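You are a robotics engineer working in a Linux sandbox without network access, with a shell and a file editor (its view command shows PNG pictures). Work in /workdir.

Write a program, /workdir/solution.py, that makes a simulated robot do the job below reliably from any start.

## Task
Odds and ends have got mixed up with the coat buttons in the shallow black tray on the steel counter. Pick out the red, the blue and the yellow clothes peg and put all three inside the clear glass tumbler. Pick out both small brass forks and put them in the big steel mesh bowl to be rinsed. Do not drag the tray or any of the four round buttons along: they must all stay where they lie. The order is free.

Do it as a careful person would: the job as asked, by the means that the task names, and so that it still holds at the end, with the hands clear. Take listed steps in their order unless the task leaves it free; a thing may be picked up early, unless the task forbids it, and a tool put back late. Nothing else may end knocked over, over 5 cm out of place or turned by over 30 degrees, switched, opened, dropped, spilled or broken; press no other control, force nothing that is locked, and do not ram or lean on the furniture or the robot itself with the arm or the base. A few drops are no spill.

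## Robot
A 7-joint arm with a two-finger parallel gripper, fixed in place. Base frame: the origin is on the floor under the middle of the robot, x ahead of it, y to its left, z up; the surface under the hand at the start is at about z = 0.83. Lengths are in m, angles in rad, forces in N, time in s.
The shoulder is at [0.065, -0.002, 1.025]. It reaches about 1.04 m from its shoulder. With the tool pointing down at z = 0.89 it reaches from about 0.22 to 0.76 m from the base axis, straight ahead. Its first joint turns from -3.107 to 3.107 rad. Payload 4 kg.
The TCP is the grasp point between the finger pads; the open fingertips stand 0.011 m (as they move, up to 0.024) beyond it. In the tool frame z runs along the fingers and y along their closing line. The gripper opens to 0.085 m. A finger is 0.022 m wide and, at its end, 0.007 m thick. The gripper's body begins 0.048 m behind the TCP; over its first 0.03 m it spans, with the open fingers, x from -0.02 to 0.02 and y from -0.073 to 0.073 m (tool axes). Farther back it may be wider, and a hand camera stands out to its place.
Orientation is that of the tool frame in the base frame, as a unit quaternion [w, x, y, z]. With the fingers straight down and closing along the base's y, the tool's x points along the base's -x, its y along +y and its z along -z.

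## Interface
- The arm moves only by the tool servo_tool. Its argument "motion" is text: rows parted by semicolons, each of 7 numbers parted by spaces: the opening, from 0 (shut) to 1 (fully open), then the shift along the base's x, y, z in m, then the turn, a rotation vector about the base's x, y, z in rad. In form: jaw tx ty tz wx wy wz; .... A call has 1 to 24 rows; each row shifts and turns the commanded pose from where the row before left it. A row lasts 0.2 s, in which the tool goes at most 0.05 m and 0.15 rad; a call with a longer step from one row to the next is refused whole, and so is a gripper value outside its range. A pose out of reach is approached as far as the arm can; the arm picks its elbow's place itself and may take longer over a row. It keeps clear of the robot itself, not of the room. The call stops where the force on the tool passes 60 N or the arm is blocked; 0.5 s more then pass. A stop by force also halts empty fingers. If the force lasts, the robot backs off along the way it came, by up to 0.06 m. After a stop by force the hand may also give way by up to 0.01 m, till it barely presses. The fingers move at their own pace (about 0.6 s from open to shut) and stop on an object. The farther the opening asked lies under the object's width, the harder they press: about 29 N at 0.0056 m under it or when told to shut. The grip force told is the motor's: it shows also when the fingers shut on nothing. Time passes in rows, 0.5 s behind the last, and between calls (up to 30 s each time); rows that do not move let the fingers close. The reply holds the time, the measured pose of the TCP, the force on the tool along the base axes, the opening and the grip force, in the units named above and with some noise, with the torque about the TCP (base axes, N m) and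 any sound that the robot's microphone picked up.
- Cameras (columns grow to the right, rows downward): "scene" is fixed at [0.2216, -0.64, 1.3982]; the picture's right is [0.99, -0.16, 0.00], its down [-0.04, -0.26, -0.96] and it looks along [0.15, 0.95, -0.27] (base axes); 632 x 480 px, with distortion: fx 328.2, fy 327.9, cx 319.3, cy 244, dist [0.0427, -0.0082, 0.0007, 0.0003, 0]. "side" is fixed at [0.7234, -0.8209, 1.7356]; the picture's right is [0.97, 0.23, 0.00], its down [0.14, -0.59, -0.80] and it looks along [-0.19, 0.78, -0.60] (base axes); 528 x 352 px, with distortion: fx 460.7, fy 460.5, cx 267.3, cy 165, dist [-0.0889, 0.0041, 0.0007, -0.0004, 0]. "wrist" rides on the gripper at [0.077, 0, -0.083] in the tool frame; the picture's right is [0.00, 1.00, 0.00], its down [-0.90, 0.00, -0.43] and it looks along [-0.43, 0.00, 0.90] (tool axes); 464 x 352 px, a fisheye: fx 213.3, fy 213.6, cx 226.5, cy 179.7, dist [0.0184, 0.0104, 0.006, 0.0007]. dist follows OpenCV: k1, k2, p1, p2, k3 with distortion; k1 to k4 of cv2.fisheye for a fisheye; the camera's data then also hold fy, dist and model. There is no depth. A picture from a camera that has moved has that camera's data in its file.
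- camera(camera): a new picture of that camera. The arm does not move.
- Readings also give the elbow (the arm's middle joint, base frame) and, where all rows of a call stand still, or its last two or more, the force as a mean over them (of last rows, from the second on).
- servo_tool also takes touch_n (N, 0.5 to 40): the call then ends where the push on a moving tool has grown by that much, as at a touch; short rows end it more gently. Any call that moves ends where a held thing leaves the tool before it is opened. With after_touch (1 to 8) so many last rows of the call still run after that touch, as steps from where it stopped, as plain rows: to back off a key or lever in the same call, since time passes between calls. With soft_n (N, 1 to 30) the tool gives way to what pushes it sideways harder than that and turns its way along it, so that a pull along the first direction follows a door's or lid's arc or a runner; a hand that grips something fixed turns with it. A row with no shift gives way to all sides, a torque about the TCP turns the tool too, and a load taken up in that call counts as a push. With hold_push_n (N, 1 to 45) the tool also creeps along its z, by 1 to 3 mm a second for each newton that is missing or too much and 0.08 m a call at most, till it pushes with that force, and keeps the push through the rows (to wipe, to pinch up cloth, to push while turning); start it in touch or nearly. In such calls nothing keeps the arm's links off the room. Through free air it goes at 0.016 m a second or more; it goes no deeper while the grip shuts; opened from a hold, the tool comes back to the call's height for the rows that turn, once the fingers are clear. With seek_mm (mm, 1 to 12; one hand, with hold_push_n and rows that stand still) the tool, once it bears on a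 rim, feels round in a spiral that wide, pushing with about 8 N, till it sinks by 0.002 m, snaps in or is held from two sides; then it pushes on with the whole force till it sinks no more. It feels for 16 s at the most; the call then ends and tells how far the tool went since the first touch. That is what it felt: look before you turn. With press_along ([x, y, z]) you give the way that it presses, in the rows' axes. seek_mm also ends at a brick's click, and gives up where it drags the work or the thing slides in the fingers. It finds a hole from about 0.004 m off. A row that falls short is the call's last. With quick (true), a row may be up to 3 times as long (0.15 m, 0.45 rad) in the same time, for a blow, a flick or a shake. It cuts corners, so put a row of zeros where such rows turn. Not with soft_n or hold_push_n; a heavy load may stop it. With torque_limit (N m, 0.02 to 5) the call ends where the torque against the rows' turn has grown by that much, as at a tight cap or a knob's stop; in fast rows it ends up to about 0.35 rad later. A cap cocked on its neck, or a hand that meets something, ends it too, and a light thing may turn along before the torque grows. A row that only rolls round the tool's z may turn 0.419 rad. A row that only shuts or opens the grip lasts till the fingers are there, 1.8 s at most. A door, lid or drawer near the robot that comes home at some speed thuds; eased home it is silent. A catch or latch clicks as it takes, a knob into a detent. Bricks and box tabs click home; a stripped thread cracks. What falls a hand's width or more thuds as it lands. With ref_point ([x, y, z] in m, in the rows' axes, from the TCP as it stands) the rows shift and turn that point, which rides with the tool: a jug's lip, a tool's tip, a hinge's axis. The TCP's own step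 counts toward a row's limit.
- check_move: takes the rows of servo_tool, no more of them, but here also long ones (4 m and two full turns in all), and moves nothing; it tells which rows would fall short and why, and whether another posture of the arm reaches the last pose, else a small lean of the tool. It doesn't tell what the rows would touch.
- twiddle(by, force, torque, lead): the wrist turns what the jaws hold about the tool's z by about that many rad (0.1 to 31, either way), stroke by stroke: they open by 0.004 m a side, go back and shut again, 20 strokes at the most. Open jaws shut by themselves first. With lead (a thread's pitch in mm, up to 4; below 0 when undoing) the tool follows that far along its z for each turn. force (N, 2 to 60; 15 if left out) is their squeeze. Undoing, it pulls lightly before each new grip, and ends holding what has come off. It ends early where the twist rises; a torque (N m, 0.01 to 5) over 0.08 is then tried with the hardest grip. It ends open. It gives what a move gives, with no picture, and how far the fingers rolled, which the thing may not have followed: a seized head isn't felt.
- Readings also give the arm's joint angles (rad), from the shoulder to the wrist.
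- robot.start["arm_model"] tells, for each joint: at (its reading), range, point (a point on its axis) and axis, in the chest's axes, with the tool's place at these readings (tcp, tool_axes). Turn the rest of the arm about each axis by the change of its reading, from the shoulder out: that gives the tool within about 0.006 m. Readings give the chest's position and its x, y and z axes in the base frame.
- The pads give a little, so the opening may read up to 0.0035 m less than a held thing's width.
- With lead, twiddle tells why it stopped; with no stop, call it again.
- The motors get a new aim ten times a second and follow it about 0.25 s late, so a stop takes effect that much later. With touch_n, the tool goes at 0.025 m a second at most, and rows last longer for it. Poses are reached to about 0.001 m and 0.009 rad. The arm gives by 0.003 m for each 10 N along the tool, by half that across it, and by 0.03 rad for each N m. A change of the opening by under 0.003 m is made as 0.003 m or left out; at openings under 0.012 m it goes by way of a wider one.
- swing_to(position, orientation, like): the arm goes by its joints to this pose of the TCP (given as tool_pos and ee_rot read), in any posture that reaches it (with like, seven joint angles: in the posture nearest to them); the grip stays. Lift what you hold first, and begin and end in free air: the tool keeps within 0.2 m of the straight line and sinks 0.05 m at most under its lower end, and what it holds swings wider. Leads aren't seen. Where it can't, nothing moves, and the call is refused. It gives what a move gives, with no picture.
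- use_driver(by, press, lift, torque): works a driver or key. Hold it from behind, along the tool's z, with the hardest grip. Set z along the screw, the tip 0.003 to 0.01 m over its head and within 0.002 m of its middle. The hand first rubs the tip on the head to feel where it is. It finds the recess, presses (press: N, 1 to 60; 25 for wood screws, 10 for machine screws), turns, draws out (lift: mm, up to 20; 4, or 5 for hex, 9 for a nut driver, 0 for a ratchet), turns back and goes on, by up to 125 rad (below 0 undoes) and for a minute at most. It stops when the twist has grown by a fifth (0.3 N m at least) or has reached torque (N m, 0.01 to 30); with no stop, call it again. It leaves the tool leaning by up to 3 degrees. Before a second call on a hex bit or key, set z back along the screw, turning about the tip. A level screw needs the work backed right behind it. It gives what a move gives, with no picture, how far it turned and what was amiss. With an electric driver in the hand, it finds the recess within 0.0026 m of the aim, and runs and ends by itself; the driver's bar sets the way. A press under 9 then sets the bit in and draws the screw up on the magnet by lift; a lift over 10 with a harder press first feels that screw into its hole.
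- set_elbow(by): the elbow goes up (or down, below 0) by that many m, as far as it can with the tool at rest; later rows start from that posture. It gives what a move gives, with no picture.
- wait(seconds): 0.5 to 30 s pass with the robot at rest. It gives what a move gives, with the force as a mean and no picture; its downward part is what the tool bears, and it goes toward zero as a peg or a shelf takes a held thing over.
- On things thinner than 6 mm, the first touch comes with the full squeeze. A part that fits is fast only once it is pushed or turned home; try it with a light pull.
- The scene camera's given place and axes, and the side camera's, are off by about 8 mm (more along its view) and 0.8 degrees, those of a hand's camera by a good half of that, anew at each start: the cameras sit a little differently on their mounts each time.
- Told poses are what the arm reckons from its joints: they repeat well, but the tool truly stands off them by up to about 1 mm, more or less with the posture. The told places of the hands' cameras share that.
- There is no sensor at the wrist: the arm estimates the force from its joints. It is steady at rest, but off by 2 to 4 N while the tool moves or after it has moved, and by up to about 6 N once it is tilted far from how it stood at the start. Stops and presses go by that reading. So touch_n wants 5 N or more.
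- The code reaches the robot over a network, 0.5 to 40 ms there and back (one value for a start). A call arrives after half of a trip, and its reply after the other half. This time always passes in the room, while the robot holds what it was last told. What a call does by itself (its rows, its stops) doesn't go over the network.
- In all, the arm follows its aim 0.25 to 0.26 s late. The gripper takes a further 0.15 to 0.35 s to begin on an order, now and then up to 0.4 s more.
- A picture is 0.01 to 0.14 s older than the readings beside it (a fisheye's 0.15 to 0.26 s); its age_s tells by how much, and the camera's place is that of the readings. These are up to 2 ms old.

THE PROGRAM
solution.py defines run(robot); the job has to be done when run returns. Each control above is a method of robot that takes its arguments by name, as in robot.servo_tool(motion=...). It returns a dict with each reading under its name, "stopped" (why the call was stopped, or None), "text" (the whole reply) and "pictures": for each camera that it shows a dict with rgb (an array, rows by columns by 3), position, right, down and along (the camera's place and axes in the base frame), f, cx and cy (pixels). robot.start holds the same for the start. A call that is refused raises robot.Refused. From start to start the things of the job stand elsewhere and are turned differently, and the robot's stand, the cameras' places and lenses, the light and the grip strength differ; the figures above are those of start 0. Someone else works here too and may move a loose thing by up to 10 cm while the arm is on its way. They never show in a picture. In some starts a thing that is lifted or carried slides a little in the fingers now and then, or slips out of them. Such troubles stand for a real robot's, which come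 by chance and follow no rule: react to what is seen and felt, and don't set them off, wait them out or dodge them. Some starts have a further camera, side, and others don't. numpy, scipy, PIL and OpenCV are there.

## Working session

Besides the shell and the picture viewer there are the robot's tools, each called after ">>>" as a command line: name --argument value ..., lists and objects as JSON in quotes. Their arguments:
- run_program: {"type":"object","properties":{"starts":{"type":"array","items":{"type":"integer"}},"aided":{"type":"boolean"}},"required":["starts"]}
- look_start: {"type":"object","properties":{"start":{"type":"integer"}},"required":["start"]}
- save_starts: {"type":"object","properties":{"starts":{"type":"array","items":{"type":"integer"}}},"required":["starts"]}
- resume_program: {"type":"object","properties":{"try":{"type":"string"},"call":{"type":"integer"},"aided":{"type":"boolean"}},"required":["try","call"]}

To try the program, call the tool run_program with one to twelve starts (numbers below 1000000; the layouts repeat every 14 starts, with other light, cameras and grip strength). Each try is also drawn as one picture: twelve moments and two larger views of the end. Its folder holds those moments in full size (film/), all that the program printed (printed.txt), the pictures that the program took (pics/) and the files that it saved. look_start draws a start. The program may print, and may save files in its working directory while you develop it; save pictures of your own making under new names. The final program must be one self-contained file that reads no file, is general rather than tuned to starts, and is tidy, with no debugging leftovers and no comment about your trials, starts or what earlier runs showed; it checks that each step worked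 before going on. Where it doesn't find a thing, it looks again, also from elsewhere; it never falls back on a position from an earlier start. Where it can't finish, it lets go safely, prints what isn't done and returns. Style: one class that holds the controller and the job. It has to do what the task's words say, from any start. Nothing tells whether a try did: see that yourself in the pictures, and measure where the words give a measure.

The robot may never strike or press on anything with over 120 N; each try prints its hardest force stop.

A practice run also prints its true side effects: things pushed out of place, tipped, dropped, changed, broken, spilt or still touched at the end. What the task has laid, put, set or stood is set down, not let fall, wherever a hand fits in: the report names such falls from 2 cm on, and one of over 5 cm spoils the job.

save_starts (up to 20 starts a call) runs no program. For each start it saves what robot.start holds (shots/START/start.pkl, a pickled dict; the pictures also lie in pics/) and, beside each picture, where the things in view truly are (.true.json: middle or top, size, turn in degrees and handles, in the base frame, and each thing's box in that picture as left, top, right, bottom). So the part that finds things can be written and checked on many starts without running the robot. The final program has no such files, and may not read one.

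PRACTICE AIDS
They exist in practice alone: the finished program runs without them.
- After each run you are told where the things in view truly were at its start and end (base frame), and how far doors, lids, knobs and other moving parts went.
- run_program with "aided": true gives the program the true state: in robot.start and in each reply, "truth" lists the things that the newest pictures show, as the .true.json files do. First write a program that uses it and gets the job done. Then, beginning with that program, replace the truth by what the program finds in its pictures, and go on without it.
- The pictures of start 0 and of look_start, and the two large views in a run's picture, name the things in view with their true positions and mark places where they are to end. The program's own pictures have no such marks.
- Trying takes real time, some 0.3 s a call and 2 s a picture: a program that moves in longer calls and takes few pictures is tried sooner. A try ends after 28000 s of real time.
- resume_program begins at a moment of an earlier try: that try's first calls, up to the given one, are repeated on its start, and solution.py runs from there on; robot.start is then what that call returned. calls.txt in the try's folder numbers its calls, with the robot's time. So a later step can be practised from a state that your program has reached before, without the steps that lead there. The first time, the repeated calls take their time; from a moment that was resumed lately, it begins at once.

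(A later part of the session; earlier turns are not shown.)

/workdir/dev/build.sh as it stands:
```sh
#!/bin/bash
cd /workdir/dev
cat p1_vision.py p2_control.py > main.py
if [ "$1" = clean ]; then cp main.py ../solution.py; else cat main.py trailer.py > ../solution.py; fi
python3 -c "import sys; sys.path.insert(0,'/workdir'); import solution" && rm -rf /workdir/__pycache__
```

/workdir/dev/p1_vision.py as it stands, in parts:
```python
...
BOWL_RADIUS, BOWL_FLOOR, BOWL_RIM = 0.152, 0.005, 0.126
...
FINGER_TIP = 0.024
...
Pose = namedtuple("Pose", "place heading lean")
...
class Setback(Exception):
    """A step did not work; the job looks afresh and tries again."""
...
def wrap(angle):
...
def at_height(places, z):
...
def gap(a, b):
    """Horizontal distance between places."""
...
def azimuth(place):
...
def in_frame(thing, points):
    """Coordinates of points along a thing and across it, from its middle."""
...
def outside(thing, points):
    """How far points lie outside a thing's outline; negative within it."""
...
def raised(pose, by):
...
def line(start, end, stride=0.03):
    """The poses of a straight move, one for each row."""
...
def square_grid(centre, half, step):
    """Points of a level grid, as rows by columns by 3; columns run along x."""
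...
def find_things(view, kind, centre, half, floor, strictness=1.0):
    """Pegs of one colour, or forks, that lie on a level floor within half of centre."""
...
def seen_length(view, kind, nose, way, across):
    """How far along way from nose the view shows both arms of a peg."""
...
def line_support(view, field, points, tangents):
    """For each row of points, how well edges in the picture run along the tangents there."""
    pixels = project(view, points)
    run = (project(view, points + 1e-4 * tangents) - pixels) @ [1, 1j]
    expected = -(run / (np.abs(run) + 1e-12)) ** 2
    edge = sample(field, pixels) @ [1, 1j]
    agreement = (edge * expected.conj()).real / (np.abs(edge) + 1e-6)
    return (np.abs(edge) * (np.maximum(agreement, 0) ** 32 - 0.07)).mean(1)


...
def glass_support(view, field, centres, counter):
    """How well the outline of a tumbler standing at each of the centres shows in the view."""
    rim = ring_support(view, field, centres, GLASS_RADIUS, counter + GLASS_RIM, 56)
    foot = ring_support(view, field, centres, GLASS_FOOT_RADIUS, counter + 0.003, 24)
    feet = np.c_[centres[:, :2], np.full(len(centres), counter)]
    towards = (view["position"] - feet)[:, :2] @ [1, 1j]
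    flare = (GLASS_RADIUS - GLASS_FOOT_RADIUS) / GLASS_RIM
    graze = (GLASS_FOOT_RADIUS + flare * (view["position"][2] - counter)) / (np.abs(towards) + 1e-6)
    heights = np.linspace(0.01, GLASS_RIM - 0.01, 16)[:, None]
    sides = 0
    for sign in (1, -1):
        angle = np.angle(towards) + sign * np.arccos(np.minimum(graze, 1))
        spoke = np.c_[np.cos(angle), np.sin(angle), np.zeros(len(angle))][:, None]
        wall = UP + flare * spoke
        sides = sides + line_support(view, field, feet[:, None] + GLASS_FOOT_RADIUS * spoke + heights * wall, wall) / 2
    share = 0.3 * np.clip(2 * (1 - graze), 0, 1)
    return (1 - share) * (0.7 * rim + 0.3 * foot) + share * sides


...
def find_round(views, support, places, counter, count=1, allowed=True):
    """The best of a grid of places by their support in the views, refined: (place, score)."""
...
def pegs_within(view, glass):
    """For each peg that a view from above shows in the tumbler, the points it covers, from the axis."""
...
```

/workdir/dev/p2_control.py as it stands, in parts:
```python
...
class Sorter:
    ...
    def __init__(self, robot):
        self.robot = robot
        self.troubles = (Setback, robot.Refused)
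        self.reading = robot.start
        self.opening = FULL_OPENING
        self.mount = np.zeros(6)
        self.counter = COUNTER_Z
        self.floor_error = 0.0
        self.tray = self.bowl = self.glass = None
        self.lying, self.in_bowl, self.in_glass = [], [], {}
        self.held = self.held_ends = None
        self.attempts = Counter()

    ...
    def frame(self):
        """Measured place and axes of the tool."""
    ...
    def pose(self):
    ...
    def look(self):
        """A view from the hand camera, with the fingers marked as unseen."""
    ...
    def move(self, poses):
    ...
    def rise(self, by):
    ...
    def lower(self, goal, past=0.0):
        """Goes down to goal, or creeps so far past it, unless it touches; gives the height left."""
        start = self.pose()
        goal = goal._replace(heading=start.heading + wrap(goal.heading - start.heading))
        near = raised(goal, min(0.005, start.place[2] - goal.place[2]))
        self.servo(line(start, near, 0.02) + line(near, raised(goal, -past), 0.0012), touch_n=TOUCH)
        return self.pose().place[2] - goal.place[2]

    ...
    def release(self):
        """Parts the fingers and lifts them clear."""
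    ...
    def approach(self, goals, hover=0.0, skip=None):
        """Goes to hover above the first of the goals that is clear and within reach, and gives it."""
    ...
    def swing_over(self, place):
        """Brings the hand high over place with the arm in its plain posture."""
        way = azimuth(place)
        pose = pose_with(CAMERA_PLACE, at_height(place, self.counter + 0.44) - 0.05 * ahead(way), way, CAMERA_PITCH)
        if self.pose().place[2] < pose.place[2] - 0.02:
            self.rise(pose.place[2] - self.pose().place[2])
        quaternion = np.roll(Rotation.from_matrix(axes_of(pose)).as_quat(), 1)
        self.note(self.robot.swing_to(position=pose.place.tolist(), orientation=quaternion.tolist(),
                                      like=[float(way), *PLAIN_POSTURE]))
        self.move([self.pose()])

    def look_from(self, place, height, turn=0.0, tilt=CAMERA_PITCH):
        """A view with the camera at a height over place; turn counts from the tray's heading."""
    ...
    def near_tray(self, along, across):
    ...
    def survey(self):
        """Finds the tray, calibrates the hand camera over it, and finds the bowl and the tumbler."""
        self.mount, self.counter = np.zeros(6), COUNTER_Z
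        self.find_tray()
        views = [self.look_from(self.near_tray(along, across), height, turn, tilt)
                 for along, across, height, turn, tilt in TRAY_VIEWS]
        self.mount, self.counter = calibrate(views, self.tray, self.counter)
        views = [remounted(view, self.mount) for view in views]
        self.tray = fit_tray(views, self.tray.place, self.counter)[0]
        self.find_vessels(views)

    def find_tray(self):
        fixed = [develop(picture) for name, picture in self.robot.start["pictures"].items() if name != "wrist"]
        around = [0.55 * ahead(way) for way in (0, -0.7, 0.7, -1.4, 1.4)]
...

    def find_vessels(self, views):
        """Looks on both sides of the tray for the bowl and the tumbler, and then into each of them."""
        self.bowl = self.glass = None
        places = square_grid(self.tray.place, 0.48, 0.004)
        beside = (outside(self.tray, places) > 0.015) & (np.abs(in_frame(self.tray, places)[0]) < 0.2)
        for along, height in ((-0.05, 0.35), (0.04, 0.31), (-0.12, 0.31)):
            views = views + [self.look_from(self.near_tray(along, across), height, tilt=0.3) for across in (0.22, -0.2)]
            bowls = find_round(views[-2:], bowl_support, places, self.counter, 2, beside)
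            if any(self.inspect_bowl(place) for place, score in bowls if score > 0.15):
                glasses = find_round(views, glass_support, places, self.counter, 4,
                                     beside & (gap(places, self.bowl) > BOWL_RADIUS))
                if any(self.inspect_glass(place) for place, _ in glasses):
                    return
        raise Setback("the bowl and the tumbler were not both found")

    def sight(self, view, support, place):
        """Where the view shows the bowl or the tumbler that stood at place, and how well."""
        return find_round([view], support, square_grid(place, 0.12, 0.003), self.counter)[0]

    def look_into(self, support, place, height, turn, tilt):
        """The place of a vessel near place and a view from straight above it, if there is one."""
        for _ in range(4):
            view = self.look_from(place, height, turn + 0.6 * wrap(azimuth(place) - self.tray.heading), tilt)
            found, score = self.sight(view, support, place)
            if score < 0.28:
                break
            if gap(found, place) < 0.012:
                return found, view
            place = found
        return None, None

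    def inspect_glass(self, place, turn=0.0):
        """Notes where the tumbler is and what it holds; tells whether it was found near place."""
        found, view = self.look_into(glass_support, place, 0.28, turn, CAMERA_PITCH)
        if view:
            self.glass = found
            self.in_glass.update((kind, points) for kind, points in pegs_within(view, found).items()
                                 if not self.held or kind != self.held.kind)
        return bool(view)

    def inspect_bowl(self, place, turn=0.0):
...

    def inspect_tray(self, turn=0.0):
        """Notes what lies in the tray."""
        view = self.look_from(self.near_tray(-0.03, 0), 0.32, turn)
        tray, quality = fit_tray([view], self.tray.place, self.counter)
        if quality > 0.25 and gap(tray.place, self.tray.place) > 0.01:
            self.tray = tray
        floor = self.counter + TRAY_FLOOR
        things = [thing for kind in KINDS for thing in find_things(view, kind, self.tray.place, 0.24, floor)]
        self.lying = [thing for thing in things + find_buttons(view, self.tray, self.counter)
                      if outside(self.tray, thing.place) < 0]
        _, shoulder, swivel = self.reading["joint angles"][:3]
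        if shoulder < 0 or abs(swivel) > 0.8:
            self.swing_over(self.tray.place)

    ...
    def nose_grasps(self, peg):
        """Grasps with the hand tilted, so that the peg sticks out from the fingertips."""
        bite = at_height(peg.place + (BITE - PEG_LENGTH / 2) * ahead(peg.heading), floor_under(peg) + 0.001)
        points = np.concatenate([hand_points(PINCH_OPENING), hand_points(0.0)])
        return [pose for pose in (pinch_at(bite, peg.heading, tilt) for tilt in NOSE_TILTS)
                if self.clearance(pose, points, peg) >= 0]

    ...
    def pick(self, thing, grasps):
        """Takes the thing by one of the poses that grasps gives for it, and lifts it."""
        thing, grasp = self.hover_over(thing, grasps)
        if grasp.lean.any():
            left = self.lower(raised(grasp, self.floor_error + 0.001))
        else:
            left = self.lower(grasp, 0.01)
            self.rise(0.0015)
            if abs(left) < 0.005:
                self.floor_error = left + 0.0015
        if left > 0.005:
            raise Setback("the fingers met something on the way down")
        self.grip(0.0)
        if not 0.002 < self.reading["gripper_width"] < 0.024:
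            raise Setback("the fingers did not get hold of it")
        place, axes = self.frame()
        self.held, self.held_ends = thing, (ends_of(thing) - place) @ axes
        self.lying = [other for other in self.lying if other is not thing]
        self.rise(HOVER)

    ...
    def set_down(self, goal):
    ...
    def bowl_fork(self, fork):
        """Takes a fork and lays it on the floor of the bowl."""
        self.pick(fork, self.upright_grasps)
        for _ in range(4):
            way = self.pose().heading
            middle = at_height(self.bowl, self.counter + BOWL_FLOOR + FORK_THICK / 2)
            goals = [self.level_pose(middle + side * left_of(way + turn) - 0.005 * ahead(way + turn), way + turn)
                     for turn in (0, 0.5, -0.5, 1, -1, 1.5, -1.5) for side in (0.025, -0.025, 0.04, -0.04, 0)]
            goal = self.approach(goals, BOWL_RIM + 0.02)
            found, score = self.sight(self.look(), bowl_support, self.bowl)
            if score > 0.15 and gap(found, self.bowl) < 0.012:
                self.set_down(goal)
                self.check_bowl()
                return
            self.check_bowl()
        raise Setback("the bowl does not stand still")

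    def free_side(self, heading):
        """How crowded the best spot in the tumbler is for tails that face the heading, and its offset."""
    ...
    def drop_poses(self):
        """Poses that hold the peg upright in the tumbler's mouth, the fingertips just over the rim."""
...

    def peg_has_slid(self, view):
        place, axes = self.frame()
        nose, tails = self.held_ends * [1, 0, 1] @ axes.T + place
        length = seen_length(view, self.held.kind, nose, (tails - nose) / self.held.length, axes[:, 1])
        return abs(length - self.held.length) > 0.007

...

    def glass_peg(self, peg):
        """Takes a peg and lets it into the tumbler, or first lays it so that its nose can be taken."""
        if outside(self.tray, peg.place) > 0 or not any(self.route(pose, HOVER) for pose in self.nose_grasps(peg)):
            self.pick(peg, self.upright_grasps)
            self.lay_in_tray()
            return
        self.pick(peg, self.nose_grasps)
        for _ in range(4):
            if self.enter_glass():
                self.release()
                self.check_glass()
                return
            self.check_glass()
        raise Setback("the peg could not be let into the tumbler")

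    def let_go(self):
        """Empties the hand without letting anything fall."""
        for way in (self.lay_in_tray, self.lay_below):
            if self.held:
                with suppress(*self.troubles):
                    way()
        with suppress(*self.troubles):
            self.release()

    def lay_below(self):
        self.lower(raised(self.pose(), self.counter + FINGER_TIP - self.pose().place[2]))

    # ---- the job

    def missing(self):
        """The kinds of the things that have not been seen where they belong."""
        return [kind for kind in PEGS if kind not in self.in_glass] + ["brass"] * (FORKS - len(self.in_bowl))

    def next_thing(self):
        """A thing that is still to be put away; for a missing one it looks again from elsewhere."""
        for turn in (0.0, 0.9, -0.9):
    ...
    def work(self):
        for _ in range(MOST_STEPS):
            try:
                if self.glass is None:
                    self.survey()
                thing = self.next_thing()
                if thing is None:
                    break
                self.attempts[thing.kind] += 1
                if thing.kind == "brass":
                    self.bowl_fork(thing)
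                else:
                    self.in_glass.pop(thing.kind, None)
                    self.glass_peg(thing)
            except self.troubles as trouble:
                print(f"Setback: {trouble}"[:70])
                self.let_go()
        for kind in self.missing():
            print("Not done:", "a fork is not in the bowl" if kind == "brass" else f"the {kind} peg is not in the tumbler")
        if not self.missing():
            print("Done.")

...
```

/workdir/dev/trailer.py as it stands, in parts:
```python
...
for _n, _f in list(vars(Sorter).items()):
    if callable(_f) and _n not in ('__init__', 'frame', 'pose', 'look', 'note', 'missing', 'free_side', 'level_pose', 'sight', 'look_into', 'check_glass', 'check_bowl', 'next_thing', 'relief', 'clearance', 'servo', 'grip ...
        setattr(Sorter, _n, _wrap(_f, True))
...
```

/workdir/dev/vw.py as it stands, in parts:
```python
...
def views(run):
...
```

```bash
cd /workdir/dev && python3 - <<'E'
import numpy as np
print(np.mean(np.maximum(np.cos(np.linspace(0,2*np.pi,10000)),0)**24))
def edit(f,pairs):
    s=open(f).read()
    for a,b in pairs:
        assert s.count(a)==1,(a,s.count(a))
        s=s.replace(a,b)
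    open(f,'w').write(s)
edit('p1_vision.py',[('** 32 - 0.07)).mean(1)','** 24 - 0.08)).mean(1)'),('0.7 * rim + 0.3 * foot','0.6 * rim + 0.4 * foot')])
s=open('p2_control.py').read()
def between(a,b): return s[s.index(a):s.index(b)]
edit('p2_control.py',[
("        self.tray = self.bowl = self.glass = None\n","        self.tray = self.bowl = self.glass = None\n        self.surveyed = False\n"),
("""        if self.pose().place[2] < pose.place[2] - 0.02:
            self.rise(pose.place[2] - self.pose().place[2])
""","""        start = self.pose()
        if start.place[2] < pose.place[2] - 0.02:
            self.move(line(start, Pose(at_height(start.place, pose.place[2]), start.heading, start.lean / 3), 0.02))
"""),
("        self.find_vessels(views)\n\n","        self.find_vessels(views)\n        self.surveyed = True\n\n"),
(between("    def find_vessels(","    def inspect_tray("),'''    def find_vessels(self, views):
        """Looks on both sides of the tray for the bowl and the tumbler, and then into each of them."""
        places = square_grid(self.tray.place, 0.5, 0.004)
        along, across = in_frame(self.tray, places)
        beside = (outside(self.tray, places) > 0.015) & (along > -0.2) & (along < 0.15)
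        for depth, height in ((-0.05, 0.35), (0.04, 0.31), (-0.12, 0.31)):
            views += [self.look_from(self.near_tray(depth, side), height, tilt=0.3) for side in (0.22, -0.2)]
            bowls = find_round(views[-2:], bowl_support, places, self.counter, 2, beside & (np.abs(across) < 0.44))
            if any(self.inspect_bowl(place) for place, score in bowls if score > 0.15):
                free = beside & (np.abs(across) < 0.37) & (gap(places, self.bowl) > BOWL_RADIUS)
                glasses = find_round(views, glass_support, places, self.counter, 2, free)
                if any(self.inspect_glass(place) for place, score in glasses if score > 0.7 * glasses[0][1]):
                    return
        raise Setback("the bowl and the tumbler were not both found")

    def sight(self, view, support, place, within):
        """Where the view best shows the bowl or the tumbler within a distance of place, and how well."""
        places = square_grid(place, within, 0.003)
        return find_round([view], support, places, self.counter, 1, gap(places, place) <= within)[0]

    def still_at(self, view, support, place):
        """The place of the bowl or the tumbler, unless the view shows that it has left place."""
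        (found, score), (_, best) = (self.sight(view, support, place, within) for within in (0.01, 0.12))
        return found if score > max(0.12, 0.75 * best) and gap(found, place) < 0.014 else None

    def look_into(self, support, place, height, turn, tilt):
        """The place of a vessel near place and a view from straight above it, if there is one."""
        for _ in range(4):
            view = self.look_from(place, height, turn + 0.6 * wrap(azimuth(place) - self.tray.heading), tilt)
            found, score = self.sight(view, support, place, 0.125)
            if gap(found, place) < 0.012 and score > 0.21:
                return found, view
            if gap(found, place) < 0.012 or score < 0.15:
                break
            place = found
        return None, None

    def inspect_glass(self, place, turn=0.0):
        """Notes where the tumbler is and what it holds; tells whether it was found near place."""
        found, view = self.look_into(glass_support, place, 0.29, turn, 0.15)
        if view:
            self.glass = found
            self.in_glass.update((kind, points) for kind, points in pegs_within(view, found).items()
                                 if not self.held or kind != self.held.kind)
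        return bool(view)

    def inspect_bowl(self, place, turn=0.0):
        """Notes where the bowl is and what it holds; tells whether it was found near place."""
        found, view = self.look_into(bowl_support, place, 0.31, turn, 0.3)
        if view:
            self.bowl = found
            forks = find_things(view, "brass", found, 0.14, self.counter + BOWL_FLOOR, 0.7)
            if not self.held:
                self.in_bowl = [fork for fork in forks if gap(fork.place, found) < 0.11]
        return bool(view)

    def check_glass(self, turn=0.0):
        if not self.inspect_glass(self.glass, turn):
            self.surveyed = False
            raise Setback("the tumbler is not where it was")

    def check_bowl(self, turn=0.0):
        if not self.inspect_bowl(self.bowl, turn):
            self.surveyed = False
            raise Setback("the bowl is not where it was")

'''),
("""        bite = at_height(peg.place""","""        if abs(wrap(peg.heading - azimuth(peg.place))) > np.pi / 2:
            return []
        bite = at_height(peg.place"""),
("""            self.rise(0.0015)
            if abs(left) < 0.005:
                self.floor_error = left + 0.0015
""","""            self.rise(0.0015)
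"""),
("""            raise Setback("the fingers did not get hold of it")
""","""            raise Setback("the fingers did not get hold of it")
        if not grasp.lean.any() and left > -0.008:
            self.floor_error = left + 0.0015
"""),
("""            found, score = self.sight(self.look(), bowl_support, self.bowl)
            if score > 0.15 and gap(found, self.bowl) < 0.012:
""","""            if self.still_at(self.look(), bowl_support, self.bowl) is not None:
"""),
(between("    def peg_has_slid(","    def glass_peg("),'''    def check_peg(self, view):
        """Makes sure that the held peg sticks out of the fingers as it did when it was taken."""
        place, axes = self.frame()
        nose, tails = self.held_ends * [1, 0, 1] @ axes.T + place
        length = seen_length(view, self.held.kind, nose, (tails - nose) / self.held.length, axes[:, 1])
        if abs(length - self.held.length) > 0.007:
            raise Setback("the peg has slid in the fingers")

    def enter_glass(self):
        """Lowers the held peg into the tumbler; tells whether it is seen to hang in it."""
        goal = self.approach(self.drop_poses(), 0.065)
        view = self.look()
        self.check_peg(view)
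        found = self.still_at(view, glass_support, self.glass)
        if found is None:
            return False
        left = self.lower(goal._replace(place=goal.place + found - self.glass + self.free_side(goal.heading)[1]))
        if left < 0.01 and self.still_at(self.look(), glass_support, found) is not None:
            return True
        self.rise(0.065 - left)
        return False

'''),
("        self.pick(peg, self.nose_grasps)\n","        self.pick(peg, self.nose_grasps)\n        self.check_peg(self.look())\n"),
(between("    def let_go(","    # ---- the job"),'''    def lay_below(self):
        self.set_down(raised(self.pose(), self.counter + FINGER_TIP - self.pose().place[2]))

    def let_go(self):
        """Empties the hand without letting anything fall."""
        for way in [self.lay_in_tray] * 3 + [self.lay_below] * 3:
            with suppress(*self.troubles):
                return way() if self.held else self.release()

'''),
("""                if self.glass is None:
                    self.survey()""","""                if not self.surveyed:
                    self.survey()"""),
("""                self.let_go()
        for kind""","""                self.let_go()
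                if self.held:
                    break
        for kind"""),
])
E
sed -i "s/'sight', /'sight', 'peg_has_slid', /" trailer.py; ./build.sh
```

```text
0.08068206988573076
```

>>> run_program --starts '[20]' --aided true

```text
start 20: the program ran to its end; ended at 418 s after 251 calls; force stops 0; side effects: none; picture: runs/014_start20/film.png
truly, at the start (base frame, m): red clothes peg middle [0.404, -0.345, 0.839], turned -90.0 degrees; glass tumbler middle [0.391, -0.608, 0.885], turned -12.0 degrees; blue clothes peg middle [0.41, -0.441, 0.839], turned 0.0 degrees; yellow clothes peg middle [0.57, -0.346, 0.839], turned 0.0 degrees; brass fruit fork middle [0.575, -0.425, 0.836], turned -60.0 degrees; mesh rinsing bowl middle [0.465, -0.1, 0.893], turned -90.0 degrees; brass fruit fork middle [0.49, -0.385, 0.836], turned -90.0 degrees; grey coat button middle [0.375, -0.39, 0.837], turned -90.0 degrees; white coat button middle [0.455, -0.335, 0.837], turned -90.0 degrees; brown coat button middle [0.525, -0.435, 0.837], turned -90.0 degrees; green coat button middle [0.61, -0.385, 0.837], turned -90.0 degrees; red clothes peg one arm middle [0.416, -0.344, 0.839], turned to -0.0 degrees (shut 0.0, open 24.0); blue clothes peg one arm middle [0.409, -0.429, 0.839], turned to -0.0 degrees (shut 0.0, open 24.0)
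truly, at the end (base frame, m): red clothes peg middle [0.39, -0.618, 0.871], turned 147.0 degrees; glass tumbler middle [0.391, -0.608, 0.885], turned -12.0 degrees; blue clothes peg middle [0.387, -0.594, 0.871], turned 148.0 degrees; yellow clothes peg middle [0.403, -0.602, 0.871], turned 149.0 degrees; brass fruit fork middle [0.484, -0.084, 0.837], turned -61.0 degrees; mesh rinsing bowl middle [0.465, -0.1, 0.893], turned -90.0 degrees; brass fruit fork middle [0.437, -0.093, 0.837], turned -90.0 degrees; grey coat button middle [0.375, -0.39, 0.837], turned -90.0 degrees; white coat button middle [0.455, -0.335, 0.837], turned -90.0 degrees; brown coat button middle [0.525, -0.435, 0.837], turned -90.0 degrees; green coat button middle [0.61, -0.385, 0.837], turned -90.0 degrees; blue clothes peg one arm middle [0.379, -0.603, 0.872], turned to -0.0 degrees (shut 0.0, open 24.0); red clothes peg one arm middle [0.378, -0.615, 0.872], turned to -0.0 degrees (shut 0.0, open 24.0); yellow clothes peg one arm middle [0.404, -0.614, 0.872], turned to -0.0 degrees (shut 0.0, open 24.0); pink scouring wad middle [0.368, -0.796, 0.858]; dish soap block middle [0.49, -0.74, 0.848], turned -90.0 degrees
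truly, parts that move: red clothes peg one arm turns from 0 (shut) to 24 (open) degrees: -0 at the start, -0 to -0 on the way, -0 at the end; blue clothes peg one arm turns from 0 (shut) to 24 (open) degrees: -0 at the start, -0 to -0 on the way, -0 at the end; yellow clothes peg one arm turns from 0 (shut) to 24 (open) degrees: -0 at the start, -0 to -0 on the way, -0 at the end
Setback: the peg has slid in the fingers
Setback: the peg has slid in the fingers
Setback: the peg has slid in the fingers
Setback: the peg has slid in the fingers
Done.
```

```bash
cd /workdir && python3 dev/summ.py 014; grep -nE "T .*peg|! check_peg|^> glass_peg|seen_length|> lay_in" runs/014_start20/debug.txt | cut -c1-130; python3 dev/t_held.py 014_start20
```

```text
014_start20 calls 251 | z0.8305 ; #70 swing_over ; #107 check_peg Setback('the peg has slid in the fingers') ; #129 check_peg Setback('the peg has slid in the fingers') ; #151 check_peg Setback('the peg has slid in the fingers') ; #173 check_peg Setback('the peg has slid in the fingers')
7:       T red clothes peg [0.404, -0.345, 0.839] yaw -90.0 tilt 0
9:       T blue clothes peg [0.41, -0.441, 0.839] yaw 0.0 tilt 0
10:       T yellow clothes peg [0.57, -0.346, 0.839] yaw 0.0 tilt 0
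182:> glass_peg  blue([0.4087 -0.4358 0.8400] -1 L72 W27)
196:     T blue clothes peg [0.409, -0.441, 0.89] yaw 1.0 tilt 0
199:    seen_length view81 blue -> 0.0800
205:       T blue clothes peg [0.397, -0.614, 1.001] yaw 79.0 tilt 84
208:      seen_length view85 blue -> 0.0775
216:       T blue clothes peg [0.395, -0.619, 0.936] yaw 75.0 tilt 84
230:       T blue clothes peg [0.395, -0.599, 0.871] yaw 164.0 tilt 90
245:> glass_peg  yellow([0.5704 -0.3401 0.8400] -2 L73 W26)
259:     T yellow clothes peg [0.569, -0.345, 0.89] yaw -2.0 tilt 0
262:    seen_length view103 yellow -> 0.0770
268:       T yellow clothes peg [0.396, -0.616, 1.007] yaw 61.0 tilt 84
271:      seen_length view107 yellow -> 0.0565
272:    ! check_peg: Setback('the peg has slid in the fingers')
276:  > lay_in_tray 
293:     T yellow clothes peg [0.43, -0.45, 0.839] yaw -1.0 tilt 0
300:> glass_peg  yellow([0.4289 -0.4440 0.8400] -3 L71 W27)
314:     T yellow clothes peg [0.43, -0.45, 0.89] yaw -2.0 tilt 0
317:    seen_length view125 yellow -> 0.0780
323:       T yellow clothes peg [0.397, -0.615, 1.01] yaw 66.0 tilt 84
326:      seen_length view129 yellow -> 0.0540
327:    ! check_peg: Setback('the peg has slid in the fingers')
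331:  > lay_in_tray 
348:     T yellow clothes peg [0.428, -0.452, 0.839] yaw -3.0 tilt 0
355:> glass_peg  yellow([0.4270 -0.4462 0.8400] -4 L70 W26)
369:     T yellow clothes peg [0.428, -0.452, 0.89] yaw -4.0 tilt 0
372:    seen_length view147 yellow -> 0.0780
378:       T yellow clothes peg [0.398, -0.614, 1.01] yaw 59.0 tilt 84
381:      seen_length view151 yellow -> 0.0535
382:    ! check_peg: Setback('the peg has slid in the fingers')
386:  > lay_in_tray 
403:     T yellow clothes peg [0.429, -0.452, 0.839] yaw -3.0 tilt 0
410:> glass_peg  yellow([0.4278 -0.4461 0.8400] -5 L70 W26)
424:     T yellow clothes peg [0.429, -0.451, 0.889] yaw -5.0 tilt 1
427:    seen_length view169 yellow -> 0.0780
433:       T yellow clothes peg [0.397, -0.614, 1.009] yaw 66.0 tilt 84
436:      seen_length view173 yellow -> 0.0560
437:    ! check_peg: Setback('the peg has slid in the fingers')
441:  > lay_in_tray 
458:     T yellow clothes peg [0.43, -0.452, 0.839] yaw -2.0 tilt 0
465:> glass_peg  red([0.4090 -0.3425 0.8400] -91 L73 W26)
480:  > lay_in_tray 
496:     T red clothes peg [0.472, -0.391, 0.839] yaw 0.0 tilt 0
503:> glass_peg  red([0.4718 -0.3838 0.8400] -0 L73 W26)
517:     T red clothes peg [0.472, -0.39, 0.889] yaw -2.0 tilt 0
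520:    seen_length view207 red -> 0.0780
526:       T red clothes peg [0.398, -0.615, 1.01] yaw 52.0 tilt 84
529:      seen_length view211 red -> 0.0780
537:       T red clothes peg [0.393, -0.621, 0.945] yaw 52.0 tilt 84
551:       T red clothes peg [0.39, -0.618, 0.871] yaw 30.0 tilt 90
552:       T blue clothes peg [0.395, -0.596, 0.871] yaw 144.0 tilt 90
567:> glass_peg  yellow([0.4281 -0.4450 0.8400] -3 L70 W26)
581:     T yellow clothes peg [0.43, -0.452, 0.89] yaw -3.0 tilt 0
584:    seen_length view229 yellow -> 0.0780
591:       T yellow clothes peg [0.396, -0.603, 1.004] yaw 170.0 tilt 83
594:      seen_length view234 yellow -> 0.0795
602:       T yellow clothes peg [0.406, -0.604, 0.941] yaw 167.0 tilt 82
617:       T blue clothes peg [0.387, -0.594, 0.871] yaw 148.0 tilt 90
618:       T yellow clothes peg [0.403, -0.602, 0.871] yaw 149.0 tilt 90
17
```

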